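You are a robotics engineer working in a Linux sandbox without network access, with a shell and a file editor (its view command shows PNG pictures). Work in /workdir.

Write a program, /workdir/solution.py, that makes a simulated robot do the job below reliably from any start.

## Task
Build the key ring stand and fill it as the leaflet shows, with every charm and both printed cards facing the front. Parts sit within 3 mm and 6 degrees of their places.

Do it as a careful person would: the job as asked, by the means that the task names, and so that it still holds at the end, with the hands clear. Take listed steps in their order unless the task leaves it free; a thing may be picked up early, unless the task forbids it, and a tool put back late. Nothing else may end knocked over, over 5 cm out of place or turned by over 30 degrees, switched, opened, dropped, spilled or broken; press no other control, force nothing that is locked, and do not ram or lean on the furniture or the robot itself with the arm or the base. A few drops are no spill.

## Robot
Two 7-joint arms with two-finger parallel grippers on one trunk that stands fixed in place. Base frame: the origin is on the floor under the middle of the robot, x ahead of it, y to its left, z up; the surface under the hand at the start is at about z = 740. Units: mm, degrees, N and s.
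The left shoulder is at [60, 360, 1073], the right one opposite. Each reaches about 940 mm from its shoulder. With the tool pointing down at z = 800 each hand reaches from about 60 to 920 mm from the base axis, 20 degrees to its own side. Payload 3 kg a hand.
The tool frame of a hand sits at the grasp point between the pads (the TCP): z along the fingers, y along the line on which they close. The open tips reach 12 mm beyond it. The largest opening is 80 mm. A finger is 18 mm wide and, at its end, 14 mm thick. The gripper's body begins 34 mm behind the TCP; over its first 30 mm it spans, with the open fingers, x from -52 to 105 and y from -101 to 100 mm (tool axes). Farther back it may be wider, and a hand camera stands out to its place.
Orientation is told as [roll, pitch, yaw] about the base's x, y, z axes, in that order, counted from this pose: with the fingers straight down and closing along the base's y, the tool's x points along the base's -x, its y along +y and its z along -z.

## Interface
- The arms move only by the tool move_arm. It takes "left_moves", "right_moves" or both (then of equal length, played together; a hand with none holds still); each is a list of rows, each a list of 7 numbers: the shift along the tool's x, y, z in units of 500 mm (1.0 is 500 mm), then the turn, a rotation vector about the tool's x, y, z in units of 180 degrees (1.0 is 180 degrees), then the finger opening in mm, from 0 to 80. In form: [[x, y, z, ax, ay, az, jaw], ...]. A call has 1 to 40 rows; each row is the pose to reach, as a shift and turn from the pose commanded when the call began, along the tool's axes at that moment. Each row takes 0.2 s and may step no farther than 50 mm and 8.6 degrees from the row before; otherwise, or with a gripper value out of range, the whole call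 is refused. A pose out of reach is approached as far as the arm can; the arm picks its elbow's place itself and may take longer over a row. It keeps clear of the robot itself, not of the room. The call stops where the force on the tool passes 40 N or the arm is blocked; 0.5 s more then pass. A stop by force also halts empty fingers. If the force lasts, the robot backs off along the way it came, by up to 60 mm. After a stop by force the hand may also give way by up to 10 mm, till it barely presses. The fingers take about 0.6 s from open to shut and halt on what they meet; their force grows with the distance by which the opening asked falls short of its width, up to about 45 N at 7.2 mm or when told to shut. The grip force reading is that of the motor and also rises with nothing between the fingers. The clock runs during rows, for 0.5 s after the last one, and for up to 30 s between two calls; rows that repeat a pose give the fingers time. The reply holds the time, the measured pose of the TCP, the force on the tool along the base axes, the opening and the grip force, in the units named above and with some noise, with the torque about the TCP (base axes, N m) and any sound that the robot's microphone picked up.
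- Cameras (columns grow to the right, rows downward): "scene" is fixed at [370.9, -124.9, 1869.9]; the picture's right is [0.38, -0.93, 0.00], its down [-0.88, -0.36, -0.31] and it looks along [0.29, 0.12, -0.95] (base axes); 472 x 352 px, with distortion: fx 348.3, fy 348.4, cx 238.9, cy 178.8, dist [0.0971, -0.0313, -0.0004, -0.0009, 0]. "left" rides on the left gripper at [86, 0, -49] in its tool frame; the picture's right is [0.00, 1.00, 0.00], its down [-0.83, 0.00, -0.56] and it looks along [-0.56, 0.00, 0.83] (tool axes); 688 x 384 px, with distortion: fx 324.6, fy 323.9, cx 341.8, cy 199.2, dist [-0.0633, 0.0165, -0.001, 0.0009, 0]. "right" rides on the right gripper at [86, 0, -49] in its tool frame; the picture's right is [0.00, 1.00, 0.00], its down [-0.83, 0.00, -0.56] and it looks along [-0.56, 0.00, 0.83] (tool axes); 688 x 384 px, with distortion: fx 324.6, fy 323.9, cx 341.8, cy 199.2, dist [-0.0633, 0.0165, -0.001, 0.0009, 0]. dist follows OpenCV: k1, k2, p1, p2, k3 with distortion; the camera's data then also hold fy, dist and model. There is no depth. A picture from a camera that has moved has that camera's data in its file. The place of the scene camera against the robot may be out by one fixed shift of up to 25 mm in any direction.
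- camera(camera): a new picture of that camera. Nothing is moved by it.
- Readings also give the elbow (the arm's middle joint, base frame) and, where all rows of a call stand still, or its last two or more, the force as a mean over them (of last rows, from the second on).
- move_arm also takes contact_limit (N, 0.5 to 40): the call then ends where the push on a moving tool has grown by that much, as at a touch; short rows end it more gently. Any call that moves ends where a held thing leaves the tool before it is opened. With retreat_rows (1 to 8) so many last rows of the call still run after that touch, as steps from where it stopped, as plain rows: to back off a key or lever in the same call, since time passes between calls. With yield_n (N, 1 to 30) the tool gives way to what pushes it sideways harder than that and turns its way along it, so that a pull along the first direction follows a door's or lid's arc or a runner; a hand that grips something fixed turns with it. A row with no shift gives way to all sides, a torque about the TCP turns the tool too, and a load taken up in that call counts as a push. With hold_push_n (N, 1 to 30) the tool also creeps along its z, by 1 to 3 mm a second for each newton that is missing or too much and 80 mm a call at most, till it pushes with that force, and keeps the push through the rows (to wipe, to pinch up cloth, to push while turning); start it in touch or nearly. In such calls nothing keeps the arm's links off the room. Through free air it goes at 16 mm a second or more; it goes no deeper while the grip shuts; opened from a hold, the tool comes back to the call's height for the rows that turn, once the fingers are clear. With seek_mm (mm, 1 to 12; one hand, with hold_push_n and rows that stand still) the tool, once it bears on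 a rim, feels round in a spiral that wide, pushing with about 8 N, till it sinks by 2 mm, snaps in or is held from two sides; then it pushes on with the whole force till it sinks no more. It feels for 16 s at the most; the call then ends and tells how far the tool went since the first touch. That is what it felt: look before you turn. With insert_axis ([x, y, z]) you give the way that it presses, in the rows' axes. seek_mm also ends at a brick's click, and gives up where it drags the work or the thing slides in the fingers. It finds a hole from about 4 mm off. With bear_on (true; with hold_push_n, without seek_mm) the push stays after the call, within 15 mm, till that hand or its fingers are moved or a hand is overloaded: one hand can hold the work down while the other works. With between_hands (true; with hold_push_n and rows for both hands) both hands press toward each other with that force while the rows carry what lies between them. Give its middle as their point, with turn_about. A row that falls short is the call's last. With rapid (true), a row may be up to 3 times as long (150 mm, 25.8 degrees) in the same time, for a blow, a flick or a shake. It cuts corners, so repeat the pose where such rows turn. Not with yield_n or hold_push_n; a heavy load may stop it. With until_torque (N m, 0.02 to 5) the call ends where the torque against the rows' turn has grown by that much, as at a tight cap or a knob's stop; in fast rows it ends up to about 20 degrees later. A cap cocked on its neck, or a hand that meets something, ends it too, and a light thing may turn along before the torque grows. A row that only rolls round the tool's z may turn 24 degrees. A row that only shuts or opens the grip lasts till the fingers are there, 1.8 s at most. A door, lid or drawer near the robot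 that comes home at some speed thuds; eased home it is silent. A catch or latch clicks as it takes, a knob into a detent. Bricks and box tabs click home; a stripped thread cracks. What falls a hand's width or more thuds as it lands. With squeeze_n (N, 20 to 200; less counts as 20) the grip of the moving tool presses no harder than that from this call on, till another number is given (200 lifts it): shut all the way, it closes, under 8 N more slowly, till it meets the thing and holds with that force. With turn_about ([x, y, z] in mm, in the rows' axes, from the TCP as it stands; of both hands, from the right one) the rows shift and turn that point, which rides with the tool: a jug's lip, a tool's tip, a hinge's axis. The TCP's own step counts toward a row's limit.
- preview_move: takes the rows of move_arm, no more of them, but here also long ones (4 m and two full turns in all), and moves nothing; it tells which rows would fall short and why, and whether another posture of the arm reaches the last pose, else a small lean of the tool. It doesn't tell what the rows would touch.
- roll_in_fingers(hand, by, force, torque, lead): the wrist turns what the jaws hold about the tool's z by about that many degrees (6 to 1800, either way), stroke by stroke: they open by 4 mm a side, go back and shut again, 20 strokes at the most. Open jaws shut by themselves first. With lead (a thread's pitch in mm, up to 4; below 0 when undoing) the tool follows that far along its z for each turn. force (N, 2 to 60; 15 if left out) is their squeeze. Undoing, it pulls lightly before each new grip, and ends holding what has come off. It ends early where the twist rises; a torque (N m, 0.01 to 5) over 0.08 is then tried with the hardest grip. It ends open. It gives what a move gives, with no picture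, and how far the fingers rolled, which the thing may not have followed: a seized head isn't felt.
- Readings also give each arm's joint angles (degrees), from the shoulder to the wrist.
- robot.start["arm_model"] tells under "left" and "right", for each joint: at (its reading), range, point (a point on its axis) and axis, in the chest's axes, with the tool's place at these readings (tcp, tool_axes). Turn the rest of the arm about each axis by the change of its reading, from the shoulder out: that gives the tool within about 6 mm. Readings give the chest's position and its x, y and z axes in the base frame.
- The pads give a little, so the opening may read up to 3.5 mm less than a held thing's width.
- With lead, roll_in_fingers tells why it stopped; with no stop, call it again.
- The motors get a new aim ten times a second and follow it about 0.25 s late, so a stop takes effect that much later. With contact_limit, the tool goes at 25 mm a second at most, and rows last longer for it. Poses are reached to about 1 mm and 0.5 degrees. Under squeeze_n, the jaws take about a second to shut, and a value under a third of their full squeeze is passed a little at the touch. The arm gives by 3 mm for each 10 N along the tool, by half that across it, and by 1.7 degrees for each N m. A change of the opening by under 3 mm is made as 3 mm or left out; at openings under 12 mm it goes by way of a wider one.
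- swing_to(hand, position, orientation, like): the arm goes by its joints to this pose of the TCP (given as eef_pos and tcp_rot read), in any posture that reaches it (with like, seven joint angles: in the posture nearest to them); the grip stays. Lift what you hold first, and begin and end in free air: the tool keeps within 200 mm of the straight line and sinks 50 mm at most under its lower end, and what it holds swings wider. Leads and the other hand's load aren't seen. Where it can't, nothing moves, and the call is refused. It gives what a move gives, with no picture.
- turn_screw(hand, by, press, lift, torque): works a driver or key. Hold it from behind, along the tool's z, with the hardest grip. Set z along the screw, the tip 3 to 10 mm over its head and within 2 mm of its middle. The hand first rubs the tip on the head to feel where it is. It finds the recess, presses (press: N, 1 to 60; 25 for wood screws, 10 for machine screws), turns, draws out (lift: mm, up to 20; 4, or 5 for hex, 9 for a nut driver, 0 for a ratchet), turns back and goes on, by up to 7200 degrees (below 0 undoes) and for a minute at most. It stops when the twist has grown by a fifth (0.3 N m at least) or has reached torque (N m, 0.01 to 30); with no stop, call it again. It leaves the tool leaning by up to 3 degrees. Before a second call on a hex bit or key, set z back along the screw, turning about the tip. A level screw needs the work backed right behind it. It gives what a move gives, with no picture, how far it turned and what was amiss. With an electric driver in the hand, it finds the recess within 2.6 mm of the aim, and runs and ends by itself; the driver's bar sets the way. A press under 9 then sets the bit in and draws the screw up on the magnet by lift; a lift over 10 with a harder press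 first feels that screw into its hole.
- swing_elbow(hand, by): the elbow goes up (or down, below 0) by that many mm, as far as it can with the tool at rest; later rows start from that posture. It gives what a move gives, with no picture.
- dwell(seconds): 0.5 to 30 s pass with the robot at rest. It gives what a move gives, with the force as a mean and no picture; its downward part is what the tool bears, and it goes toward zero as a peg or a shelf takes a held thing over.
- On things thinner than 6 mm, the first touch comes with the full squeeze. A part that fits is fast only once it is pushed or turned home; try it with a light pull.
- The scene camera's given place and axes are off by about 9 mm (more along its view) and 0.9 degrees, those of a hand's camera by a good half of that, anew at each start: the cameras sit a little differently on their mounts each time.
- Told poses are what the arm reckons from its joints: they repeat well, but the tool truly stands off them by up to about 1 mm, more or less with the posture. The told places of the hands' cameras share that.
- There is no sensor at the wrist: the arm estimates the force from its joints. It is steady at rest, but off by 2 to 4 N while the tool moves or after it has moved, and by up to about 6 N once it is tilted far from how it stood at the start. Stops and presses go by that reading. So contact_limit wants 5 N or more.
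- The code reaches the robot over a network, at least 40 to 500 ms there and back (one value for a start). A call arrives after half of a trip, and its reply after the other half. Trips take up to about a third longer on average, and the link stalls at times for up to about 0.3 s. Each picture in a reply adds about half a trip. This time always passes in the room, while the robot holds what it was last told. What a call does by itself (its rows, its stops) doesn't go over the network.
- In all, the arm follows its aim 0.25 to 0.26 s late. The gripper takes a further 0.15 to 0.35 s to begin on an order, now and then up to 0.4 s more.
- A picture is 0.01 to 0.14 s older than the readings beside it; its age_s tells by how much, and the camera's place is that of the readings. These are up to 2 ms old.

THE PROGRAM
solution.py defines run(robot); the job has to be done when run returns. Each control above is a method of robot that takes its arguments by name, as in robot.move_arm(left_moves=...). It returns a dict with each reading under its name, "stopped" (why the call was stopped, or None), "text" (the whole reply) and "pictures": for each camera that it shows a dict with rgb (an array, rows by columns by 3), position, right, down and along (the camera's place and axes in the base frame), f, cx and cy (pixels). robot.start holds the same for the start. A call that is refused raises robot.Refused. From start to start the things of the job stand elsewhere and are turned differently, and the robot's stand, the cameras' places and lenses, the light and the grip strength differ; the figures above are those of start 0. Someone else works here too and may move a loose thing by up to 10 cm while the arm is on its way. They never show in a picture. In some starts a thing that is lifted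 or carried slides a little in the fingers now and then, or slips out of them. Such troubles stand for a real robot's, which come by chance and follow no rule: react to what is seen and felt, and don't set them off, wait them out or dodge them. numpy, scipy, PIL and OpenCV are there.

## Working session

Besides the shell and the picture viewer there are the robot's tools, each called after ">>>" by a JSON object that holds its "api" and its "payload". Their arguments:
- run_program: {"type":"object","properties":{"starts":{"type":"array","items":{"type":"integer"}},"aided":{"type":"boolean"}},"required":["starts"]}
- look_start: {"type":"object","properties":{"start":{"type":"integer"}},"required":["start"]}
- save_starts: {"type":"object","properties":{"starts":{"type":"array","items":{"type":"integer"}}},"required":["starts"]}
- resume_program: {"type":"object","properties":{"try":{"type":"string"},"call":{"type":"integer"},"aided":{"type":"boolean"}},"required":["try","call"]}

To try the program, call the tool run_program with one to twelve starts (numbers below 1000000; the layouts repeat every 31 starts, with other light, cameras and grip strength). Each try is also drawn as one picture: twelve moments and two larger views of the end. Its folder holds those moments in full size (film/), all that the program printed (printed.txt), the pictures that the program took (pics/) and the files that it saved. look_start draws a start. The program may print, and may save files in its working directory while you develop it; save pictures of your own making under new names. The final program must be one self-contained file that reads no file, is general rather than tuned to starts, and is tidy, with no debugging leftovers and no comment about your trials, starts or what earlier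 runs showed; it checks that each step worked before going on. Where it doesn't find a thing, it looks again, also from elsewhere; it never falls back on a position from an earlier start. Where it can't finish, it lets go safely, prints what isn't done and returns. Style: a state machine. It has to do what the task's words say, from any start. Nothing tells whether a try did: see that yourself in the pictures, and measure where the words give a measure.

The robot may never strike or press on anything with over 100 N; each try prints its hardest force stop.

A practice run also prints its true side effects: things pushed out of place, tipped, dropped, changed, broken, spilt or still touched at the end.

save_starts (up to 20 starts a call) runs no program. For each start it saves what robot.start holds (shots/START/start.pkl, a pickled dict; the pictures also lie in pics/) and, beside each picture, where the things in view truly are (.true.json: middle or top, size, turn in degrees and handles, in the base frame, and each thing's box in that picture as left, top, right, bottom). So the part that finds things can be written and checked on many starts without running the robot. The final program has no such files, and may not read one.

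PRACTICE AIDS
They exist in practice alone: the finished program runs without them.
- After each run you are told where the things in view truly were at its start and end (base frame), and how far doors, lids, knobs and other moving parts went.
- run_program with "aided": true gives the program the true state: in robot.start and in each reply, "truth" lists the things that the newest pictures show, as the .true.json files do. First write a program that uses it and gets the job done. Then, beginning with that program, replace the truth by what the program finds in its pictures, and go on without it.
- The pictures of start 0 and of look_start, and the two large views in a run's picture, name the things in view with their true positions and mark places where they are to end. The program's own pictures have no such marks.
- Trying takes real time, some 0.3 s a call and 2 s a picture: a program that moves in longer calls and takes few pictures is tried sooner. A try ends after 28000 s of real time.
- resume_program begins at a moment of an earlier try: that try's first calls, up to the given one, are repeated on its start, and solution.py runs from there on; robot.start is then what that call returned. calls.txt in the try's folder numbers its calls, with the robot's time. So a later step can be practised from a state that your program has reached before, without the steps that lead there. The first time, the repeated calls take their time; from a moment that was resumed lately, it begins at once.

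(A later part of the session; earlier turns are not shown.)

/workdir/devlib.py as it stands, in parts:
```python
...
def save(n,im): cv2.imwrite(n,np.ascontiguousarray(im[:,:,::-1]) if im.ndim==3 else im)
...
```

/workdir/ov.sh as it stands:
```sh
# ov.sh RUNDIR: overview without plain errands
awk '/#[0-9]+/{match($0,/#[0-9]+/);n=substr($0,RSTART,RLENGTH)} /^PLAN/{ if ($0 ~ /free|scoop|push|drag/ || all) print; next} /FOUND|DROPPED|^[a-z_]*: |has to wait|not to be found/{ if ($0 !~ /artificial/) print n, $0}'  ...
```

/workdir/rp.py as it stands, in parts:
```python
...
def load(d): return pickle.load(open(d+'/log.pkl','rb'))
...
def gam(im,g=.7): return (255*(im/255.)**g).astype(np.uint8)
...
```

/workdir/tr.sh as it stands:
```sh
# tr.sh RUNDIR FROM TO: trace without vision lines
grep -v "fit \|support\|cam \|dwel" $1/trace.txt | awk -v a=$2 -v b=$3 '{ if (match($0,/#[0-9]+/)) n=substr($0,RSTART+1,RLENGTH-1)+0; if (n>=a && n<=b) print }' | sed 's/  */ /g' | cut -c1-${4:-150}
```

```bash
cd /workdir && cat src/f_arms.py && cat src/b_kit.py
```

```text
# ---------------------------------------------------------------------------------------- arms

FAST, CAREFUL, SLOW, CREEP = 45.0, 20.0, 8.0, 2.5     # mm a row
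ROW_TURN = 8.0                                        # degrees a row
ARM_SPAN, WRIST_BEHIND, WRIST_ASIDE = 719.0, 207.0, 88.0
WRIST_RANGE = (-200.0, 110.0)
WRIST_RADIUS, HAND_RADIUS = 106.0, 130.0              # with room to spare
REST_JOINTS = [0, -29, 0, 149, 0, 60, 0]
JOINT_RESERVE = [8, 8, 8, 8, 25, 8, 8]


class Trouble(Exception):
    """Something did not go as planned; the state machine decides what comes next."""


class Stopped(Trouble):
    """A move was cut short."""


class Arm:
    """One arm: its readings, the pose it was last told, and what it can reach."""

    def __init__(self, robot, side):
        start = robot.start
        self.robot, self.side, self.sign = robot, side, 1 if side == "left" else -1
        self.model = {key: np.array(value, float) for key, value in start["arm_model"][side].items()}
        self.chest = pose(*start["chest position"])
        self.shoulder = apply(self.chest, self.model["point"][1])
        self.read(start)
        self.aim, self.jaw = self.pose, float(np.clip(self.gap, 0, 80))
        self.mount = self.told_mount = inv(self.pose) @ told_pose(start["pictures"][side])
        self.grasp = Part("grasp", None, np.eye(4), self)     # carries the held part as it slides
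        self.rest = tool(440, 345 * self.sign, 1060)
        self.wall = 530.0                                     # y of the wall at the table's left end
        self.jams = 0                                         # moves in a row that its posture did not allow

    def read(self, reply):
        self.pose = tool(*reply[f"{self.side}_eef_pos"], *reply[f"{self.side}_tcp_rot"])
        self.gap = reply[f"{self.side}_finger_gap"]
        self.force = np.array(reply[f"{self.side}_wrist_force"])
        self.joints = reply[f"{self.side}_joint angles"]

    def fingers(self):
        """Where the fingers may block a view."""
        return self.pose, [corners + [[-1.5], [1.5]] for corners in hand_boxes(self.gap)[:6]]

    def look(self, *watched):
        """Lets the arms come to rest and takes a picture; later moves count from where they truly stand."""
        reply = self.robot.dwell(seconds=0.5)
        for arm in (self, *watched):
            arm.read(reply)
            arm.aim = arm.pose
        return Picture(self.robot.camera(camera=self.side)["pictures"][self.side], self, watched)

    def posed(self, angles):
        """The pose of the tool and the place of the elbow at these joint angles."""
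        model, frames = self.model, [self.chest]
        turns = Rotation.from_rotvec(model["axis"] * (angles - model["at"])[:, None], degrees=True).as_matrix()
        for turn, point in zip(turns, model["point"]):
            frames.append(frames[-1] @ np.r_[np.c_[turn, point - turn @ point], [[0, 0, 0, 1]]])
        return frames[-1] @ frame_of(model["tcp"], *model["tool_axes"][1:]), apply(frames[3], model["point"][3])

    def posture(self, target, like=None):
        """Joint angles that reach the pose with the elbow up and off the wall, or None."""
        def misfit(angles):
            hand, elbow = self.posed(angles)
            return np.r_[to_vector(inv(target) @ hand) * [1, 1, 1, 3, 3, 3],
                         max(self.sign * elbow[1] - max(330, -target[1, 3]), 0) / 20, (angles - REST_JOINTS)[:6] / 50]

        low, high = self.model["range"].T + np.outer([1, -1], JOINT_RESERVE)
        upright = [*REST_JOINTS[:6], self.wrist_angle(target)]
        reaching = [0, 35, 0, 120, 0, -10, -self.sign * heading(target @ DOWNWARD)]
        for start in (upright, reaching) if like is None else [like]:
            result = least_squares(misfit, np.clip(start, low + 1, high - 1), bounds=(low, high), max_nfev=40, ftol=1e-3)
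            if np.abs(result.fun[:7]).max() < 1.5:
                return result.x
        return None

    def strain(self, first, second):
        """How near the elbow and the wrist come to their stops on a short way from one pose to another."""
        start = self.posture(first)
        end = None if start is None else self.posture(second, start)
        if end is None or np.abs(end - start).max() > 45:
            return np.inf
        elbow, wrist = np.abs([start, end]).max(0)[3:5]
        return max(elbow - 150, 0) / 4 + max(wrist - 110, 0) / 8

    def swing(self, target):
        """Goes to the pose by the joints; tells whether there is such a way."""
        turns = Rotation.from_matrix((target @ DOWNWARD)[:3, :3]).as_euler("xyz", degrees=True)
        posture = self.posture(target)
        if posture is None:
            return False
        try:
            reply = self.robot.swing_to(hand=self.side, position=target[:3, 3].tolist(),
                                        orientation=turns.tolist(), like=posture.tolist())
        except self.robot.Refused:
            return False
        self.read(reply)
        self.aim, self.jams = self.pose, 0
        if reply["stopped"]:
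            raise Stopped(reply["stopped"])
        return True

    def stretch_left(self, target):
        """By how many mm the arm could still stretch at this pose."""
        axis = target[:3, 2]
        away = target[:3, 3] - WRIST_BEHIND * axis - self.shoulder
        return ARM_SPAN - np.linalg.norm(away - WRIST_ASIDE * unit(away - (away @ axis) * axis))

    def wrist_angle(self, target):
        """About what the last joint reads at this pose, with the elbow up."""
        forearm = unit(target[:3, 3] - WRIST_BEHIND * target[:3, 2] - self.shoulder) - [0, 0, 0.55]
        x, y, _ = forearm @ target[:3, :3]
        return wrapped(45 - self.sign * np.degrees(np.arctan2(y, -x))) - 45

    def margin(self, target):
        """The stretch that is left, or a negative number where the wrist would be at its stop or at the wall."""
        free = WRIST_RANGE[0] < self.wrist_angle(target) < WRIST_RANGE[1] and self.wrist_from_wall(target) > 0
        return self.stretch_left(target) if free else -100.0

    def wrist_from_wall(self, target):
        return self.wall - WRIST_RADIUS - target[1, 3] + WRIST_BEHIND * target[1, 2]

    def within_reach(self, target):
        """The pose itself, or one drawn toward the shoulder as far as is needed."""
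        target = pose(y=min(self.wall - HAND_RADIUS - target[1, 3], self.wrist_from_wall(target), 0)) @ target
        inward = unit((self.shoulder - target[:3, 3]) * [1, 1, 0])
        while self.stretch_left(target) < 4 and (self.shoulder - target[:3, 3]) @ inward > 300:
            target = pose(*(3 * inward)) @ target
        return target

    def _coordinates(self, target):
        """Place, lean and twist of a pose, with the twist counted the way that the wrist can turn."""
        hinge = np.cross([0, 0, -1], target[:3, 2])
        lean = unit(hinge) * np.degrees(np.arctan2(np.linalg.norm(hinge), -target[2, 2]))
        twist = heading(from_vector(np.r_[0, 0, 0, -lean]) @ target @ DOWNWARD)
        dx, dy, _ = target[:3, 3] - self.shoulder
        rough = np.degrees(np.arctan2(dy, dx)) + self.sign * self.wrist_angle(target)
        return np.r_[target[:3, 3], lean[:2], rough + wrapped(twist - rough)]

    def between(self, start, end, step):
        """Poses from start (not included) to end, a step apart, and half that at either end."""
        first, last = self._coordinates(start), self._coordinates(end)
        change = last - first
        if abs(wrapped(change[5])) < 40:
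            change[5] = wrapped(change[5])
        turn = np.linalg.norm(change[3:5]) + abs(change[5])
        count = int(np.ceil(max(np.linalg.norm(change[:3]) / step, turn / ROW_TURN, 1e-3)))
        shares = np.r_[(np.arange(count) + 0.5) / count, 1] if count > 1 else [1]
        return [from_vector(np.r_[c[:5], 0]) @ tool(yaw=c[5]) for c in first + np.outer(shares, change)]

    def path(self, *legs):
        """The rows' poses for legs of (goal, step)."""
        poses = [self.aim]
        for goal, step in legs:
            poses += self.between(poses[-1], goal, step)
        return poses[1:]

    def move(self, *legs, jaw=None):
        self.jaw = self.jaw if jaw is None else jaw
        drive({self: self.path(*legs) or [self.aim]})


def drive(paths):
    """Plays the arms' paths together, and raises Stopped where they are not followed to the end."""
    robot, length = next(iter(paths)).robot, max(map(len, paths.values()))
    for first in range(0, length, 40):
        moves, ends = {}, {}
        for arm, path in paths.items():
            targets = [path[min(k, len(path) - 1)] for k in range(first, min(first + 40, length))]
            steps = [to_vector(inv(arm.aim) @ target) / np.repeat([500, 180], 3) for target in targets]
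            moves[f"{arm.side}_moves"] = [[*map(float, step), float(arm.jaw)] for step in steps]
            ends[arm] = targets[-1]
        reply = robot.move_arm(**moves)
        reason = reply["stopped"] or ("out of reach" if "out of reach" in reply["text"] else None)
        for arm in paths:
            arm.read(reply)
            arm.aim = arm.pose if reason else ends[arm]
            arm.jams = arm.jams + 1 if reason and ("reach" in reason or "blocked" in reason) else 0
        if reason:
            raise Stopped(reason)


# ------------------------------------------------------------------------------------- the kit
# The frame of the stand lies in the middle of the base's top, x to the back and y to the left.
# A part has its origin where it meets the rim of its seat; a rail has it on its top.

TABLE_Z, BOARD_Z = 740.0, 749.0
DECK_Z = BOARD_Z + 20          # top of the base and of the parts holder
SEAT_DEPTH = 12.0              # of every slot and hole
STEPS = ((-48.0, 14.0), (0.0, 42.0), (48.0, 70.0))     # x and height, from the front
COLUMNS = {"yellow": 85.5, "blue": 28.5, "red": -28.5, "white": -85.5}
CARD_COLOURS = {"yellow": (0.50, 0.41, 0.09), "blue": (0.21, 0.33, 0.46),
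                "red": (0.66, 0.18, 0.16), "white": (0.36, 0.34, 0.30)}
RACK_TOP, RACK_END = BOARD_Z + 19, 128.0
RACK_ROWS = (-112.5, -37.5, 37.5, 112.5)
RACK_COLUMNS = (-96.0, -32.0, 32.0, 96.0)


def slot(x, y, across, along, heights=(-SEAT_DEPTH, 0)):
    return box((x - across / 2, x + across / 2), (y - along / 2, y + along / 2), heights)


TABLE = Shape([box((0, 900), (-1300, 0), (-30, 0))], spacing=6.0,        # counted from its front left corner
              lumps=[box((0, 900), (0, 100), (-TABLE_Z, 1500)),          # the wall, and the door in it
                     box((-900, 0), (-25, 100), (-TABLE_Z, 1500))])
BOARD = Shape([box(165, 439, (TABLE_Z - BOARD_Z, 0))], spacing=2.0)     # the whole kit is laid out on it
GROUND = (TABLE, BOARD)
BASE = Shape([box(102, 125, (-20, 0))],
             [slot(0, 85, 81, 10), slot(0, -85, 81, 10), slot(82, 0, 17, 17), slot(-88, 0, 3.2, 61.5)])
BASE_FEET = np.array(list(itertools.product((-82.0, 82.0), (-105.0, 105.0), [-20.0])))
SIDE = Shape([box(40, 4.5, (-SEAT_DEPTH, 0))]
             + [box((max(x - 24, -68), min(x + 24, 68)), 4.5, (0, top)) for x, top in STEPS]
             + [box((x - 6, x + 6), 4.5, (top, top + 7)) for x, top in STEPS]
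             + [box((x - 4, x + 4), 2.5, (top + 7, top + 9)) for x, top in STEPS], spacing=2.0)
POST = Shape([box(8, 8, (-10, 158)), box(8, 68, (158, 176))], [slot(0, 0, 2.8, 131, (164, 174.5))],
             [slot(0, 0, 5.4, 134, (174.5, 176))], lumps=[box(6, 6, (-SEAT_DEPTH, -10))], spacing=2.0)
RAIL = Shape([box(13, 120, (-24, 0))], [slot(0, y, 2.8, 47, (-SEAT_DEPTH, -1.5)) for y in COLUMNS.values()],
             [slot(0, y, 5.2, 50, (-1.5, 0)) for y in COLUMNS.values()])
SIGN = Shape([box(1, 65, (-SEAT_DEPTH, 43))], spacing=2.0)
PRICE_CARD = Shape([box(1, 30, (-SEAT_DEPTH, 24))], spacing=2.0)
KEY_RING = Shape([box(1, 23, (-SEAT_DEPTH, 54))], lumps=[box((-10, -1), 11, (4, 26))], spacing=2.0)     # with its charm
CARDS = {SIGN: (55, 22, 34), PRICE_CARD: (24, 6, 17), KEY_RING: (18, 43, 51)}     # half width and heights of the print
HOLDER = Shape([box(60, 115, (-20, 0))], [slot(0, 90, 81, 10), slot(0, 20, 81, 10), slot(0, -60, 17, 17)])
RACK_SLOTS = [(RACK_ROWS[3], 50, 131.5), (RACK_ROWS[3], -85, 61.5),
              *((x, y, 47.5) for x in RACK_ROWS[:3] for y in RACK_COLUMNS)]
RACK = Shape([box((x - 11, x + 11), RACK_END, (-19, 0)) for x in RACK_ROWS] + [box(112.5, RACK_END, (-19, -13))],
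             [slot(x, y, 3.2, length, (-10, 0)) for x, y, length in RACK_SLOTS])


def tipped(lean):
    """Tips a part forward about its foot."""
    return pose(z=-SEAT_DEPTH, pitch=-lean) @ pose(z=SEAT_DEPTH)


class Part:
    """A thing that lies loose (no carrier), sits in another thing, or is held by an arm."""

    def __init__(self, name, shape, local, carrier=None, lean=0.0):
        self.name, self.shape = name, shape
        self.origin = None     # the seat or place that it was last taken from
        self.misses = 0        # tries that failed to take it as it lies
        self.refound = 0       # searches that found it since it was last made out from close by
        self.put(local, carrier, lean)

    def put(self, local, carrier, lean=0.0, fallen=False):
        """lean is how far the part tips forward in its slot until the fingers right it."""
        self.local, self.carrier, self.lean, self.fallen = local @ tipped(lean), carrier, lean, fallen

    @property
    def upright(self):
        return self.pose @ tipped(-self.lean)

    @property
    def pose(self):
        return self.local if self.carrier is None else self.carrier.pose @ self.local

    @property
    def middle(self):
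        return apply(self.pose, self.shape.middle)

    @property
    def held(self):
        return self.carrier is not None and self.carrier.shape is None

    def rides_on(self, other):
        carrier = self.carrier
        return self is other or carrier is other or (isinstance(carrier, Part) and carrier.rides_on(other))

    @property
    def root(self):
        return self.carrier.root if isinstance(self.carrier, Part) else self


def hand_boxes(gap):
    """The room that a hand takes up, in its tool frame."""
    half = gap / 2
    fingers = [box(width, sorted((side * half, side * (half + thickness))), height)
               for side in (-1, 1)
               for width, thickness, height in ((9, 14, (-7, 12)), (10.5, 20, (-19, -7)), (10.5, 24, (-34, -19)))]
    return [*fingers, box(19, 101, (-107, -34)), box((-52, -30), 17, (-80, -44)),
            box((76, 106), 14, (-80, -49)), box((19, 91), 9, (-100, -62)),
            box(44, 44, (-260, -108)), box(26, (-90, 101), (-150, -107))]
```

```bash
cd /workdir && sed -n 322,522p src/j_job.py
```

```text
        cards = [part for part in fallen if part.shape in CARDS]
        yield len(self.family(self.base)) == 2 and self.plan_for_base(4, 10)
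        yield self.base_aside and any(tidy.values()) and self.plan_for_return()
        yield from rescues(part for part in fallen if part.misses < 2)
        for name, seat in {seat.wants: seat for seat in due}.items():
            yield best(transfers(self.arms, tidy[seat], [seat for seat in due if seat.wants == name]))
            yield best(transfers(self.arms, [part for part in tidy[seat] if part.root is not self.base], halfway([seat])))
        yield any(tidy.values()) and self.plan_for_base(2.5, 6)
        yield any(part.root is self.rack for parts in tidy.values() for part in parts) and self.drag_rack(-35, 0)
        yield from (best(transfers(self.arms, parts, [None])) for parts in tidy.values())
        if self.pushes < MOST_PUSHES:
            yield from (best(pushes(self.arms, self.parts, card, self.rack, self.table.pose[0, 3])) for card in cards)
        yield from map(self.plan_for_room, cards)
        yield from rescues(part for part in fallen if part.misses >= 2)

    def base_is_caught(self):
        return overhang(self.board, [self.base.pose])[0] > 16 and self.base.pose[0, 3] < self.site[0] - 12

    def plan_for_base(self, degrees, distance):
        """The base is turned to face the robot and drawn near."""
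        (x, y), yaw = self.base.pose[:2, 3], heading(self.base.pose)
        if abs(yaw) < degrees and np.linalg.norm(self.site - (x, y)) < distance:
            return None
        if self.base_is_caught():
            return self.drag_base([level_way((x, y, yaw), (x + 40, y, yaw))])
        return self.drag_base(ways_to_site(self.base, self.board, self.parts, self.site))

    def plan_for_room(self, card):
        """To make room for the hand at a fallen card, first the stand and then the rack is drawn aside."""
        way = way_past(self.base, self.holder, self.board, self.parts)
        plan = len(way) > 2 and -60 < card.middle[1] - self.base.pose[1, 3] < 330 and self.drag_base([way])
        self.base_aside |= bool(plan)
        return plan or (0 < self.rack.pose[1, 3] - RACK_END - card.middle[1] < 70 and self.drag_rack(0, 28))

    def plan_for_return(self):
        (x, y), yaw = self.base.pose[:2, 3], heading(self.base.pose)
        self.base_aside = y < self.site[1] - 15
        return self.base_aside and self.drag_base([level_way((x, y, yaw), (x, self.site[1] - 30, yaw), (*self.site, 0))])

    def drag_rack(self, dx, dy):
        """A card near its middle serves as a handle; each shift is made only once."""
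        if (dx, dy) in self.rack_shifts:
            return None
        self.rack_shifts.append((dx, dy))
        (x, y), yaw = self.rack.pose[:2, 3], heading(self.rack.pose)
        cards = sorted(self.family(self.rack)[1:], key=lambda card: abs(np.cross(card.local[:3, 3], (dx, dy, 0))[2]))
        return plan_drag(self.arms, self.parts, cards[:6], [level_way((x, y, yaw), (x + dx, y + dy, yaw))])

    def drag_base(self, ways):
        """A side or a rail serves as a handle."""
        handles = [part for part in self.family(self.base) if part.shape in (SIDE, RAIL)]
        plan = plan_drag(self.arms, self.parts, handles, ways) if self.drags < MOST_DRAGS else None
        self.drags += plan is not None
        return plan

    def offered_for(self, seat):
        """The parts that could go into a seat; one that waits in the stand for a new grip comes first."""
        seated = [other.part for other in self.seats]
        offered = [part for part in self.parts if part.name == seat.wants and part not in seated]
        return [part for part in offered if part.root is self.base] or offered

    def take(self):
        """Looks at the part from close by, grips it and, unless it is a handle, lifts it out."""
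        plan = self.plan
        arm, part, planned = plan.arm, plan.part, plan.taking
        self.travel(arm, backed_off(planned, 30), jaw=plan.opening)
        picture = arm.look()
        if not self.measure(picture, part.root):
            return State.SEARCH
        if distance_between(plan.taking, planned) > 5 or angle_between(plan.taking, planned) > 3:
            return State.CHOOSE
        target = plan.taking
        firm = part if part.shape in (SIDE, POST, RAIL) else part.carrier
        if firm.carrier is not None:
            target = self.seen_pose(picture, firm)[0] @ inv(firm.pose) @ target
        part.origin = self.place_of(part)
        self.close_on(plan, target)
        if plan.drag:
            return State.HOIST if part.root is self.base and self.base_is_caught() else State.DRAG
        self.book(plan, target)
        arm.move((raised(target, SEAT_DEPTH + HOVER), SLOW))
        return State.SET_IN if plan.seat else State.REGRIP

    def close_on(self, plan, target):
        arm, play = plan.arm, 1.35 + plan.part.fallen * plan.grip.width / 4
        entry = plan.entry if plan.sweep else target
        arm.move((backed_off(entry, 20), CAREFUL), (entry, SLOW))
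        arm.move(jaw=0)
        if plan.sweep:
            arm.move(*((place, CREEP) for place in plan.sweep[1:]), (raised(target, 4), CREEP))
        if arm.gap < EMPTY or abs(arm.gap + 0.65 - plan.grip.width) > play:
            raise Trouble(f"the fingers did not close on the {plan.part.name}")

    def book(self, plan, target):
        """From now on the part counts as held by the plan's arm, whose fingers have shut near the target."""
        local = inv(plan.grip.pose)
        local[[0, 2], 3] += (inv(plan.arm.pose) @ target)[[0, 2], 3]
        plan.arm.grasp.local = np.eye(4)
        plan.part.put(local, plan.arm.grasp)
        self.plan = replace(plan, turn=0)

    def place_of(self, part):
        """A seat that stands for the place where a part is now."""
        label = f"{part.name} in its former place"
        if part.carrier is None:
            return Seat(label, part.name, levelled(part))
        return Seat(label, part.name, part.local @ tipped(-part.lean), Seat(label, "", None, part=part.carrier))

    def drag(self):
        """Slides a carrier over the board by the part that stands in it, a stretch at a time."""
        arm, carrier, way = self.plan.arm, self.plan.part.root, self.plan.drag
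        square, gap = inv(levelled(carrier)) @ arm.aim, arm.gap
        hold, twisted = raised(square, 2), False
        while way and arm.gap < gap + 10:
            count = 2 if twisted else 4
            place, way = way[:count][-1], way[count:]
            if arm.margin(place @ hold) < 0:
                break
            arm.move((place @ hold, SLOW))
            carrier.local = place
            if twisted or arm.gap > gap + 0.6:
                self.follow_twist(arm, carrier, square, arm.gap - gap)
                hold, twisted = inv(carrier.pose) @ arm.aim, arm.gap > gap + 0.6
            if np.linalg.norm(arm.force[:2]) > 12:
                break
        return self.end_drag(arm, carrier)

    def hoist(self):
        """Feet that hang over the board's edge would catch on it: the handle, canted in its slot, lifts them."""
        arm, start = self.plan.arm, self.plan.arm.aim
        foot = pose(*self.plan.part.pose[:3, 3]) @ pose(z=-SEAT_DEPTH / 2)
        canted = foot @ pose(pitch=7.5) @ inv(foot) @ start
        shift = self.plan.drag[-1] @ inv(self.base.pose)
        arm.move((canted, CREEP), (raised(canted, 5), CREEP), (shift @ raised(canted, 5), SLOW), (shift @ start, CREEP))
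        self.base.local = self.plan.drag[-1]
        return self.end_drag(arm, self.base)

    def end_drag(self, arm, carrier):
        self.let_go(self.plan)
        if self.measure(arm.look(), carrier):
            return State.CHOOSE
        self.missing = self.loose()
        return State.SEARCH

    def follow_twist(self, arm, carrier, hold, pried):
        """A dragged thing lags behind by as much as it pries the fingers open; a picture tells which way."""
        picture, results = arm.look(), []
        for way in (1, -1):
            carrier.local = levelled(carrier, arm.pose @ pose(yaw=way * (1.5 + 3.1 * max(pried, 0))) @ inv(hold))
            fit([picture], self.parts, {carrier: [4, 4, 1, 0.5, 0.5, 2]})
            results.append((support([picture], self.parts, [carrier], play=1.0), carrier.local))
        carrier.local = levelled(carrier, max(results, key=lambda result: result[0])[1])

    def let_go(self, plan, by=30):
        plan.arm.move(jaw=max(plan.opening, min(plan.arm.gap + 5, 80)))
        plan.arm.move((backed_off(plan.arm.aim, by), CAREFUL))

    def set_in(self):
        """Carries the held part over its seat, measures both, feels the part in and lets it go."""
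        arm, part, seat = self.plan.arm, self.plan.part, self.plan.seat
        host, before = seat.host and seat.host.part, seat.pose
        self.travel(arm, raised(seat.pose @ inv(arm.grasp.local @ part.local), seat.depth + HOVER))
        picture = self.look_holding(arm)
        if host and not self.measure(picture, host.root):
            return State.SEARCH
        if distance_between(seat.pose, before) > 5:
            return State.SET_IN
        target = self.seen_pose(picture, host)[0] @ seat.local if host and host.carrier else seat.pose
        unmoved, slid = self.refit(picture, arm.grasp, IN_FINGERS, SLID)
        if part.shape in CARDS and not self.plan.examined and unmoved < max(0.62, slid - 0.07):
            return State.EXAMINE
        if part.shape not in CARDS and max(unmoved, slid) < IN_PLACE:
            near = arm.grasp.local
            if find_in_fingers(picture, self.parts, part, 12) < max(unmoved, slid) + 0.1:
                arm.grasp.local = near
        if not self.feel_in(arm, target @ inv(arm.grasp.local @ part.local), seat):
            raise Trouble(f"the {seat.label} does not go in")
        part.put(seat.local, host, lean_of(part))
        self.let_go(self.plan)
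        return State.CHECK

    def look_holding(self, arm, *watched):
        picture = arm.look(*watched)
        if self.plan.part.held and self.plan.arm.gap < EMPTY:
            raise Trouble(f"the {self.plan.part.name} is gone from the fingers")
        return picture

    def feel_in(self, arm, goal, seat):
        """Lowers the part a little past the rim, circles there until it sinks, and pushes it home."""
        def height():
            return arm.pose[2, 3] - goal[2, 3]

        arm.move((raised(goal, seat.depth + 2.5), SLOW))
        aim = pose(*(arm.aim - arm.pose)[:2, 3] / 2) @ goal
        pressing = raised(aim, seat.depth - 5.5)
        arm.move((pressing, CREEP))
        for radius in self.plan.handling.circles:
            if seat.depth - 3.8 < height() < seat.depth + 2:
                drive({arm: [pose(yaw=angle) @ pose(radius) @ pose(yaw=-angle) @ pressing
                             for angle in range(0, 361, 45)] + [pressing]})
        if height() <= seat.depth - 3.8:
```

```bash
cd /workdir && sh tr.sh runs/045_start16 556 596 200; ls runs/045_start16 runs/045_start16/film | head -40
```

```text
 #556 1200s move l n12 [635.1 135.3 940.2] e [0.3 0.2 0.2 0. 0. 0. ] F [-0.7 0. -1.1] gap 13.9 0.0 
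 lettering [[0, 0], [80, 763], [0, 0], [0, 956]]
FOUND red fallen [633. 140. 765.] x [-0.27 -0.08 0.96] z [ 0.96 -0.01 0.27]
 [choose]
PLAN @558 right rail -> drag [ 0. -116. -8.] [-0. 0.94 -0.34] 26
 [take]
 #559 1232s move l n25 [ 639.7 239.3 1059.9] e [-0.3 -0.7 -0.1 0. 0.2 -0.1] F [-0.5 -0.4 -1.7] gap 13.9 0.1 
 #560 1234s swin l n0 [ 439.7 344.9 1059.8] e [-200.3 104.9 -0.2 -0.1 -0.1 0.1] F [ 0.2 -0.5 -1.3] gap 13.9 0.0 
 #561 1239s move r n21 [ 760.6 -150.4 864.9] e [-0.7 1.5 -1.2 0.1 0.1 0.1] F [-1.1 -1.7 -1.2] gap 38.1 0.1 
 #564 1243s move r n5 [ 763.5 -122.6 855.5] e [0.7 0.4 0.9 0. 0.2 0.3] F [ 0.2 -1.9 -0.6] gap 38.1 0.0 
 #565 1244s move r n1 [ 763.5 -122.4 855.8] e [ 0.7 0.6 1.2 0. 0.1 -0.2] F [ 0. -1.1 -0.3] gap 25.7 41.8 
 [drag]
 #566 1247s move r n7 [ 730.4 -144.8 857.8] e [ 2.1 0.6 1.2 0.1 -0.2 -1.4] F [ 7.7 1.7 -1.4] gap 25.7 41.6 
 #567 1249s move r n7 [ 696.3 -165.7 858. ] e [ 1.8 1.4 1.4 0.2 0.1 -1.1] F [ 6. 3. -2.2] gap 26.0 41.8 
 #568 1251s move r n6 [ 670.9 -190.5 858. ] e [ 1.7 2.5 1.4 0.3 -0. -1. ] F [ 7.5 4.2 -1.1] gap 26.0 42.6 
 #569 1253s move r n6 [ 669.4 -225.9 857.5] e [0.2 5.5 0.9 0.3 0.2 0.1] F [-0.3 5.8 0.3] gap 26.0 42.1 
 #570 1255s move r n6 [ 668.9 -264.3 857.7] e [-0.3 5.6 1.1 0.1 0.2 0. ] F [-0.2 5.9 -1.2] gap 25.7 41.5 
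 #571 1257s move r n6 [ 668.9 -303.3 856.7] e [-0.3 5. 0.1 0. 0.3 0.1] F [-1.4 6.4 0.1] gap 25.7 42.0 
 #572 1259s move r n1 [ 668.8 -303.5 857.5] e [-0.4 4.8 0.9 -0.3 0.4 -0.2] F [-0.6 -0.3 -1. ] gap 37.8 0.0 
 #573 1261s move r n3 [ 668.8 -335.7 867.5] e [1.1 0.8 0.7 0.1 0.2 0.1] F [-1. -0.1 -1.8] gap 37.8 0.0 
 [search]
 #576 1270s move r n27 [ 576.9 -190.1 1030.1] e [-0.6 -0. 0.1 -0.3 -0.3 0.1] F [-0.2 -0.3 0.4] gap 37.8 0.1 
 #579 1273s move r n3 [ 639.9 -240.6 1059.1] e [-0.1 -0.6 -0.9 0.3 0. 0.1] F [-0.2 0.3 0.5] gap 37.8 0.0 
 #580 1275s swin r n0 [ 439.9 -345. 1059.9] e [-200.1 -105. -0.1 -0.1 -0. 0.1] F [ 0.4 -0.3 0.4] gap 37.8 0.1 
 #581 1277s move l n7 [ 652.3 268.7 1029.9] e [ 0.4 -0.3 -0.1 -0. 0.1 0.1] F [-0.9 0.5 -0.5] gap 13.9 0.1 
 #584 1286s move l n1 [ 640.2 240.2 1059.5] e [ 0.2 0.2 -0.5 0.1 0.1 -0.2] F [ 0.3 1.3 -2.5] gap 13.9 0.1 
 #585 1288s swin l n0 [ 439.7 344.8 1060. ] e [-200.3 104.8 0. 0.2 0. 0.1] F [ 0.9 0.3 -1.2] gap 13.9 0.1 
 #586 1292s move r n13 [ 627.4 -250.5 1030. ] e [-0.1 -0.4 0. 0.1 -0.1 -0. ] F [ 0.5 -0.5 1.2] gap 37.8 0.1 
 #589 1303s move r n7 [ 508.3 -309.8 1030.4] e [ 0.8 0.3 0.4 -0.1 0.1 -0.2] F [ 2.1 -0.8 0.2] gap 37.8 0.0 
 #592 1318s move r n7 [ 506.7 -70. 1030.2] e [-0.8 0.1 0.2 -0.2 -0.1 -0. ] F [-0.7 -1.1 0.3] gap 37.8 0.0 
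search: the base is not to be found
 [retreat]
 #595 1333s move r n1 [ 506.7 -70.1 1030.2] e [ 0. -0. 0. 0. 0. 0.] F [-0.6 -1.5 0.7] gap 42.8 0.0 
 #596 1334s move r n3 [ 507. -70.3 1060.4] e [ 0.4 -0.3 0.2 -0. -0. 0. ] F [ 0. -0.1 -0.3] gap 42.8 0.0 
 [choose]
 [recover]
runs/045_start16:
calls.txt
film
film.png
log.pkl
pics
printed.txt
solution.py
trace.txt

runs/045_start16/film:
00_0s.png
01_86s.png
02_180s.png
03_354s.png
04_678s.png
05_932s.png
06_1457s.png
07_2008s.png
08_2605s.png
09_3047s.png
10_3563s.png
11_3959s.png
```

View /workdir/runs/045_start16/film.png

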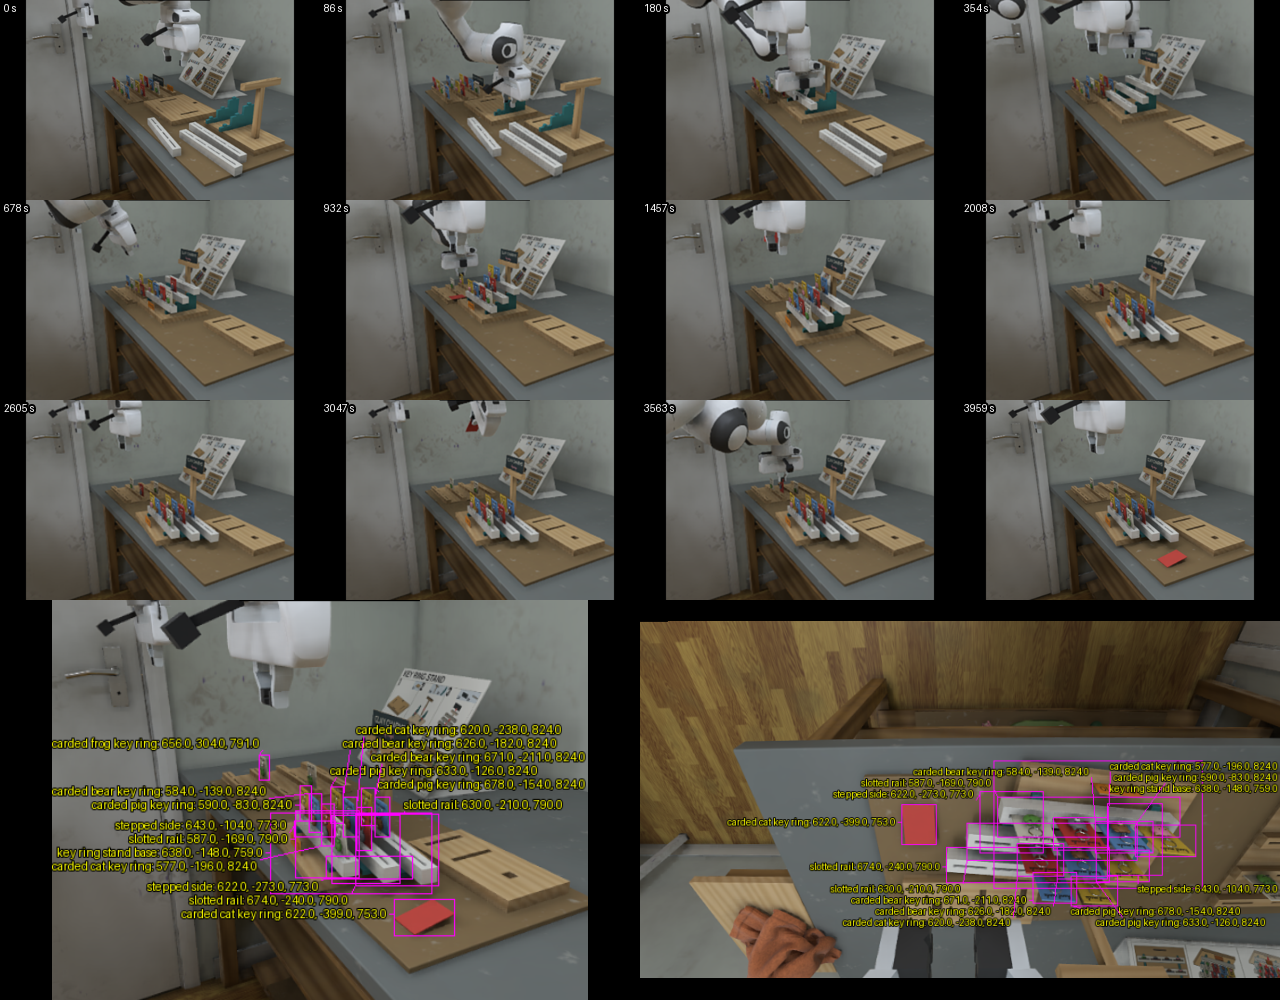

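```bash
cd /workdir && ls runs/045_start16/pics | awk -F_ '$1>=555 && $1<=600' | tr '\n' ' '; cat rp.py | head -80
```

```text
555_left.json 555_left.png 560_left.json 560_left.png 566_left.json 566_left.png 569_left.json 569_left.png 572_left.json 572_left.png 575_left.json 575_left.png 579_left.json 579_left.png 587_left.json 587_left.png 590_left.json 590_left.png 593_left.json 593_left.png 598_left.json 598_left.png # offline replay of a logged run with the current sources
from devlib import *
def load(d): return pickle.load(open(d+'/log.pkl','rb'))
exec(open('/workdir/dev_tail.py').read().split('_fit, _support = fit')[0].replace("globals().items()","list(globals().items())"))
import builtins;print=builtins.print
class Dummy:
    Refused=KeyError
    def __init__(s,start): s.start=start
def job_at(L,call):
    job=Job(Dummy(L['log'][0][2]));_restore(job,L['snaps'][call]);return job
def reply(L,call): return L['log'][call-L['offset']][2]
def picture(L,job,call):
    side=L['log'][call-L['offset']][1]['camera'];arm=job.left if side=='left' else job.right
    for c in range(call,L['offset'],-1):
        if L['log'][c-L['offset']][0]!='camera': arm.read(reply(L,c));break
    return Picture(reply(L,call)['pictures'][side],arm)
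def resurvey(L):
    """survey with the current sources from the logged pictures"""
    class Rep:
        Refused=KeyError
        def __init__(s): s.start=L['log'][0][2];s.i=0
        def __getattr__(s,name):
            def f(**k):
                while True:
                    s.i+=1;n,a,r=L['log'][s.i]
                    if n==name: return r
            return f
    job=Job(Rep());job.survey();return job
def gam(im,g=.7): return (255*(im/255.)**g).astype(np.uint8)
def both(p,parts,s,crop=None,only=None):
    a=overlay(p,parts,s=s,crop=crop,only=only);r=overlay(p,parts,s=s,crop=crop,only=[Part('',SIDE,pose(z=1e5))])
    return gam(np.hstack([r,a]) if a.shape[1]<=900 else np.vstack([r,a]))
restore=_restore;snapshot=_snapshot
def last_pictures(L,job,c,n=4):
    cs=[k for k in range(L['offset']+1,c+1) if L['log'][k-L['offset']][0]=='camera'][-n:]
    return [picture(L,job,k) for k in cs]
class Replay:
    """returns the logged replies, by kind, from a call on"""
    Refused=KeyError
    def __init__(s,L,call): s.L,s.i,s.start=L,call-L['offset'],L['log'][0][2]
    def __getattr__(s,name):
        def f(**k):
            while True:
                s.i+=1;n,a,r=s.L['log'][s.i]
                if n==name: return r
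        return f
def replay_job(L,call):
    job=Job(Replay(L,call));_restore(job,L['snaps'][call]);return job
```

```bash
cd /workdir && cat > t80.py <<'E'
from rp import *
L=load('runs/045_start16')
ims=[]
for c in (563,575,578,588,591,594,698,715):
    for k in range(c,c-4,-1):
        n,a,r=L['log'][k-L['offset']]
        if n=='camera':
            ims.append(gam(r['pictures'][a['camera']]['rgb']));break
from PIL import Image
Image.fromarray(np.vstack([np.hstack(ims[i:i+2]) for i in range(0,len(ims)-1,2)])).save('v/x.png')
E
python t80.py; sh tr.sh runs/045_start16 684 700 170
```

```text
 #684 1588s move r n3 [656.6 119.4 819.5] e [ 0. -0.2 -0.1 0.2 0.1 -0. ] F [-0.2 0.6 -2.1] gap 13.9 0.0 
 [check]
 [choose]
PLAN @684 right rail -> drag [ 0. -116. -8.] [-0. 0.94 -0.34] 26
 [take]
 #685 1595s move r n25 [ 667.4 -335.8 865.4] e [ 0.7 0.3 -0.9 0.3 0. 0.1] F [ 0. -1.5 0.2] gap 38.1 0.1 
 [search]
 #688 1603s move r n27 [ 577.2 -189.1 1030.4] e [ 0.1 0.2 0.4 0.1 0.3 -0.2] F [ 0.3 -1.1 1.6] gap 38.1 0.1 
 #691 1612s move r n13 [ 626.8 -248.6 1030.1] e [-0.3 0.7 0.1 0. -0.2 0.4] F [-0.6 1.4 1.3] gap 38.1 0.0 
 #694 1622s move r n7 [ 507.5 -309.8 1029.8] e [ 0.4 -0.5 -0.2 0. -0.3 -0. ] F [ 1.1 0.2 -0.2] gap 38.1 0.0 
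 #697 1636s move r n7 [ 507.4 -69. 1029.9] e [ 0.3 0.3 -0.1 -0.2 0.2 -0.3] F [-0.1 -0.7 -0.1] gap 38.1 0.0 
search: the base is not to be found
 [retreat]
 #700 1648s move r n1 [ 507.5 -69.2 1029.9] e [ 0. -0. 0. 0. -0. -0.] F [ 0. -0.7 0. ] gap 43.1 0.0 
```

```bash
cd /workdir && sh ov.sh runs/045_start9 | cut -c1-170 | head -90
```

```text
PLAN @44 right side -> drag [-2. 0. 40.] [ 0. 0. -1.] 9
#172 DROPPED price card row 9 at [787. 163. 978.]
#184 FOUND price card fallen [792. 164. 765.] x [ 0.51 0.01 -0.86] z [ 0.86 -0. 0.51]
PLAN @184 left price card -> push [792. 214. 767.] [ 0. 0. -1.] [0. 0. 0.] [0. 0. 1.] 0
#202 FOUND price card fallen [788. 138. 763.] x [ 0.42 0.2 -0.88] z [ 0.9 -0.02 0.43]
PLAN @202 right rail -> drag [ 0. -116. -8.] [-0. 0.94 -0.34] 26
PLAN @214 left rail -> drag [ 0. 116. -8.] [-0. -0.94 -0.34] 26
#252 FOUND price card fallen [788. 137. 763.] x [ 0.43 0.2 -0.88] z [ 0.9 -0.02 0.43]
PLAN @252 left price card -> push [788. 188. 775.] [ 0. 0. -1.] [0. 0. 0.] [0. 0. 1.] 0
#272 FOUND price card fallen [786. 129. 755.] x [-0.01 0.16 -0.99] z [ 1. 0.05 -0. ]
PLAN @272 left rail -> drag [ 0. 116. -8.] [-0. -0.94 -0.34] 26
#306 FOUND price card fallen [786. 129. 755.] x [ 0.02 0.16 -0.99] z [1. 0.05 0.02]
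PLAN @306 left rail -> drag [ 0. 116. -8.] [-0. -0.94 -0.34] 26
#342 FOUND price card fallen [786. 129. 755.] x [ 0. 0.14 -0.99] z [1. 0.05 0.01]
PLAN @342 left rail -> drag [ 0. 116. -8.] [-0. -0.94 -0.34] 26
#377 FOUND price card fallen [786. 129. 755.] x [-0.01 0.16 -0.99] z [1. 0.05 0. ]
PLAN @377 left rail -> drag [ 0. 116. -8.] [-0. -0.94 -0.34] 26
#410 FOUND price card fallen [786. 128. 755.] x [-0.01 0.15 -0.99] z [ 1. 0.05 -0. ]
PLAN @410 left price card -> push [786. 179. 767.] [ 0. 0. -1.] [0. 0. 0.] [0. 0. 1.] 0
#430 FOUND price card fallen [786. 112. 751.] x [-0.08 -0. -1. ] z [ 1. -0. -0.08]
PLAN @430 left rail -> drag [ 0. 116. -8.] [-0. -0.94 -0.34] 26
PLAN @452 left rail -> drag [ 0. 116. -8.] [-0. -0.94 -0.34] 26
PLAN @472 left rail -> drag [ 0. 116. -8.] [-0. -0.94 -0.34] 26
PLAN @492 left rail -> drag [ 0. 116. -8.] [-0. -0.94 -0.34] 26
PLAN @512 left rail -> drag [ 0. 116. -8.] [-0. -0.94 -0.34] 26
PLAN @522 left rail -> drag [ 0. 116. -8.] [-0. -0.94 -0.34] 26
PLAN @544 left rail -> drag [ 0. 116. -8.] [-0. -0.94 -0.34] 26
PLAN @564 left rail -> drag [ 0. 116. -8.] [-0. -0.94 -0.34] 26
PLAN @574 left rail -> drag [ 0. 116. -8.] [-0. -0.94 -0.34] 26
PLAN @596 left rail -> drag [ 0. 116. -8.] [-0. -0.94 -0.34] 26
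PLAN @616 left rail -> drag [ 0. 116. -8.] [-0. -0.94 -0.34] 26
PLAN @636 left rail -> drag [ 0. 116. -8.] [-0. -0.94 -0.34] 26
PLAN @656 left rail -> drag [ 0. 116. -8.] [-0. -0.94 -0.34] 26
PLAN @676 left white -> drag [ 0. 0. 52.] [ 0. 0. -1.] 2
#698 FOUND price card fallen [786. 112. 751.] x [-0.05 0.01 -1. ] z [ 1. 0. -0.05]
PLAN @698 left price card -> push [824. 98. 763.] [ 0.2 -0.07 -0.98] [0. 0. 0.] [0. 0. 1.] 16
#718 FOUND price card fallen [748. 128. 750.] x [ 0.02 -0. -1. ] z [ 0.94 -0.34 0.02]
PLAN @718 left price card -> push [790. 130. 762.] [ 0. 0.17 -0.98] [0. 0. 0.] [0. 0. 1.] 0
#738 FOUND price card fallen [686. 131. 751.] x [-0.01 0. -1. ] z [ 0.92 -0.4 -0.01]
PLAN @738 right price card -> push [726. 148. 767.] [ 0.32 0.3 -0.9 ] [0. 0. 0.] [0. 0. 1.] 0
#762 FOUND price card fallen [641. 120. 751.] x [-0.02 -0.03 -1. ] z [ 0.9 -0.44 -0.01]
PLAN @762 left price card -> push [666. 120. 765.] [-0.34 0. -0.94] [0. 0. 0.] [0. 0. 1.] 0
#780 FOUND price card fallen [592. 120. 751.] x [-0.01 0.02 -1. ] z [ 0.92 -0.39 -0.01]
PLAN @780 right price card -> push [609. 74. 761.] [ 0. 0. -1.] [0. 0. 0.] [0. 0. 1.] 16
#786 push: stopped in row 9 (right hand): the force on the tool passed its limit at 40 N (the readings are from after the stop); the co
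#804 FOUND price card fallen [592. 121. 751.] x [ 0.02 -0.02 -1. ] z [ 0.92 -0.39 0.03]
PLAN @804 right price card -> push [633. 117. 761.] [ 0. 0. -1.] [0. 0. 0.] [0. 0. 1.] 0
#828 FOUND price card fallen [540. 120. 749.] x [ 0.43 0.01 -0.9 ] z [ 0.9 -0.01 0.43]
PLAN @828 left price card -> push [576. 133. 769.] [ 0.2 0.07 -0.98] [0. 0. 0.] [0. 0. 1.] 16
#848 FOUND price card fallen [537. 119. 748.] x [ 0.38 0.01 -0.92] z [0.92 0.01 0.38]
PLAN @848 left price card -> push [572. 132. 767.] [ 0. 0. -1.] [0. 0. 0.] [0. 0. 1.] 0
#868 FOUND price card fallen [536. 119. 748.] x [ 0.38 -0.01 -0.92] z [0.92 0. 0.38]
PLAN @868 left price card -> push [565. 111. 769.] [ 0.21 0. -0.98] [0. 0. 0.] [0. 0. 1.] 16
#886 FOUND price card fallen [536. 119. 748.] x [ 0.37 0.01 -0.93] z [ 0.93 -0. 0.37]
PLAN @886 left price card -> push [569. 152. 763.] [ 0.15 0.15 -0.98] [0. 0. 0.] [0. 0. 1.] 16
#908 FOUND price card fallen [526. 112. 742.] x [-0.05 -0.02 -1. ] z [ 1. -0.01 -0.05]
#908 the price card has to wait
#915 set_in: stopped in row 1 (left hand): the arm was blocked (forearm on something outside); the commanded pose is now the measured o
#927 set_in: stopped in row 2 (right hand): the arm was blocked; the commanded pose is now the measured one
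#943 set_in: out of reach
#955 set_in: stopped in row 2 (right hand): the arm was blocked (forearm on the other arm); the commanded pose is now the measured one
#971 set_in: stopped in row 2 (left hand): the arm was blocked (forearm on something outside); the commanded pose is now the measured o
#983 set_in: out of reach
#984 set_in: stopped in row 10 (left hand): the arm was blocked (forearm on something outside); the commanded pose is now the measured 
#1002 set_in: stopped in row 1 (left hand): the arm was blocked (forearm on something outside); the commanded pose is now the measured 
#1014 set_in: out of reach
#1015 set_in: stopped in row 10 (left hand): the arm was blocked (forearm on something outside); the commanded pose is now the measured
#1016 set_in: stopped (left hand): the arm was blocked; the commanded pose is now the measured one
#1017 set_in: stopped in row 2 (left hand): the arm was blocked (forearm on something outside); the commanded pose is now the measured 
#1018 set_down: stopped in row 2 (left hand): the arm was blocked (forearm on something outside); the commanded pose is now the measure
#1019 set_down: stopped in row 2 (left hand): the arm was blocked (forearm on something outside); the commanded pose is now the measure
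#1020 set_down: stopped in row 2 (left hand): the arm was blocked (forearm on something outside); the commanded pose is now the measure
#1021 set_down: stopped (left hand): the arm was blocked (forearm on something outside); the commanded pose is now the measured one
#1022 set_down: stopped in row 2 (left hand): the arm was blocked; the commanded pose is now the measured one
#1023 set_down: stopped in row 2 (left hand): the arm was blocked; the commanded pose is now the measured one
#1024 set_down: stopped (left hand): the arm was blocked (forearm on something outside); the commanded pose is now the measured one
#1025 set_down: stopped in row 2 (left hand): the arm was blocked; the commanded pose is now the measured one
#1026 set_down: stopped in row 2 (left hand): the arm was blocked (forearm on something outside); the commanded pose is now the measure
#1027 set_down: stopped (left hand): the arm was blocked; the commanded pose is now the measured one
#1028 set_down: stopped in row 3 (left hand): the arm was blocked (forearm on something outside); the commanded pose is now the measure
#1029 set_down: stopped in row 2 (left hand): the arm was blocked (forearm on something outside); the commanded pose is now the measure
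#1030 set_down: stopped in row 3 (left hand): the arm was blocked (forearm on something outside); the commanded pose is now the measure
#1031 set_down: stopped in row 2 (left hand): the arm was blocked (forearm on something outside); the commanded pose is now the measure
#1032 set_down: stopped in row 2 (left hand): the arm was blocked (forearm on something outside); the commanded pose is now the measure
#1033 set_down: stopped (left hand): the arm was blocked (forearm on something outside); the commanded pose is now the measured one
#1034 set_down: stopped in row 2 (left hand): the arm was blocked; the commanded pose is now the measured one
#1035 set_down: stopped in row 2 (left hand): the arm was blocked (forearm on something outside); the commanded pose is now the measure
#1036 set_down: stopped in row 2 (left hand): the arm was blocked; the commanded pose is now the measured one
#1055 FOUND white fallen [731. 34. 758.] x [-0.04 -0.2 0.98] z [-0. 0.98 0.2 ]
#1067 FOUND price card fallen [526. 111. 742.] x [-0.04 -0. -1. ] z [ 1. -0.01 -0.04]
```

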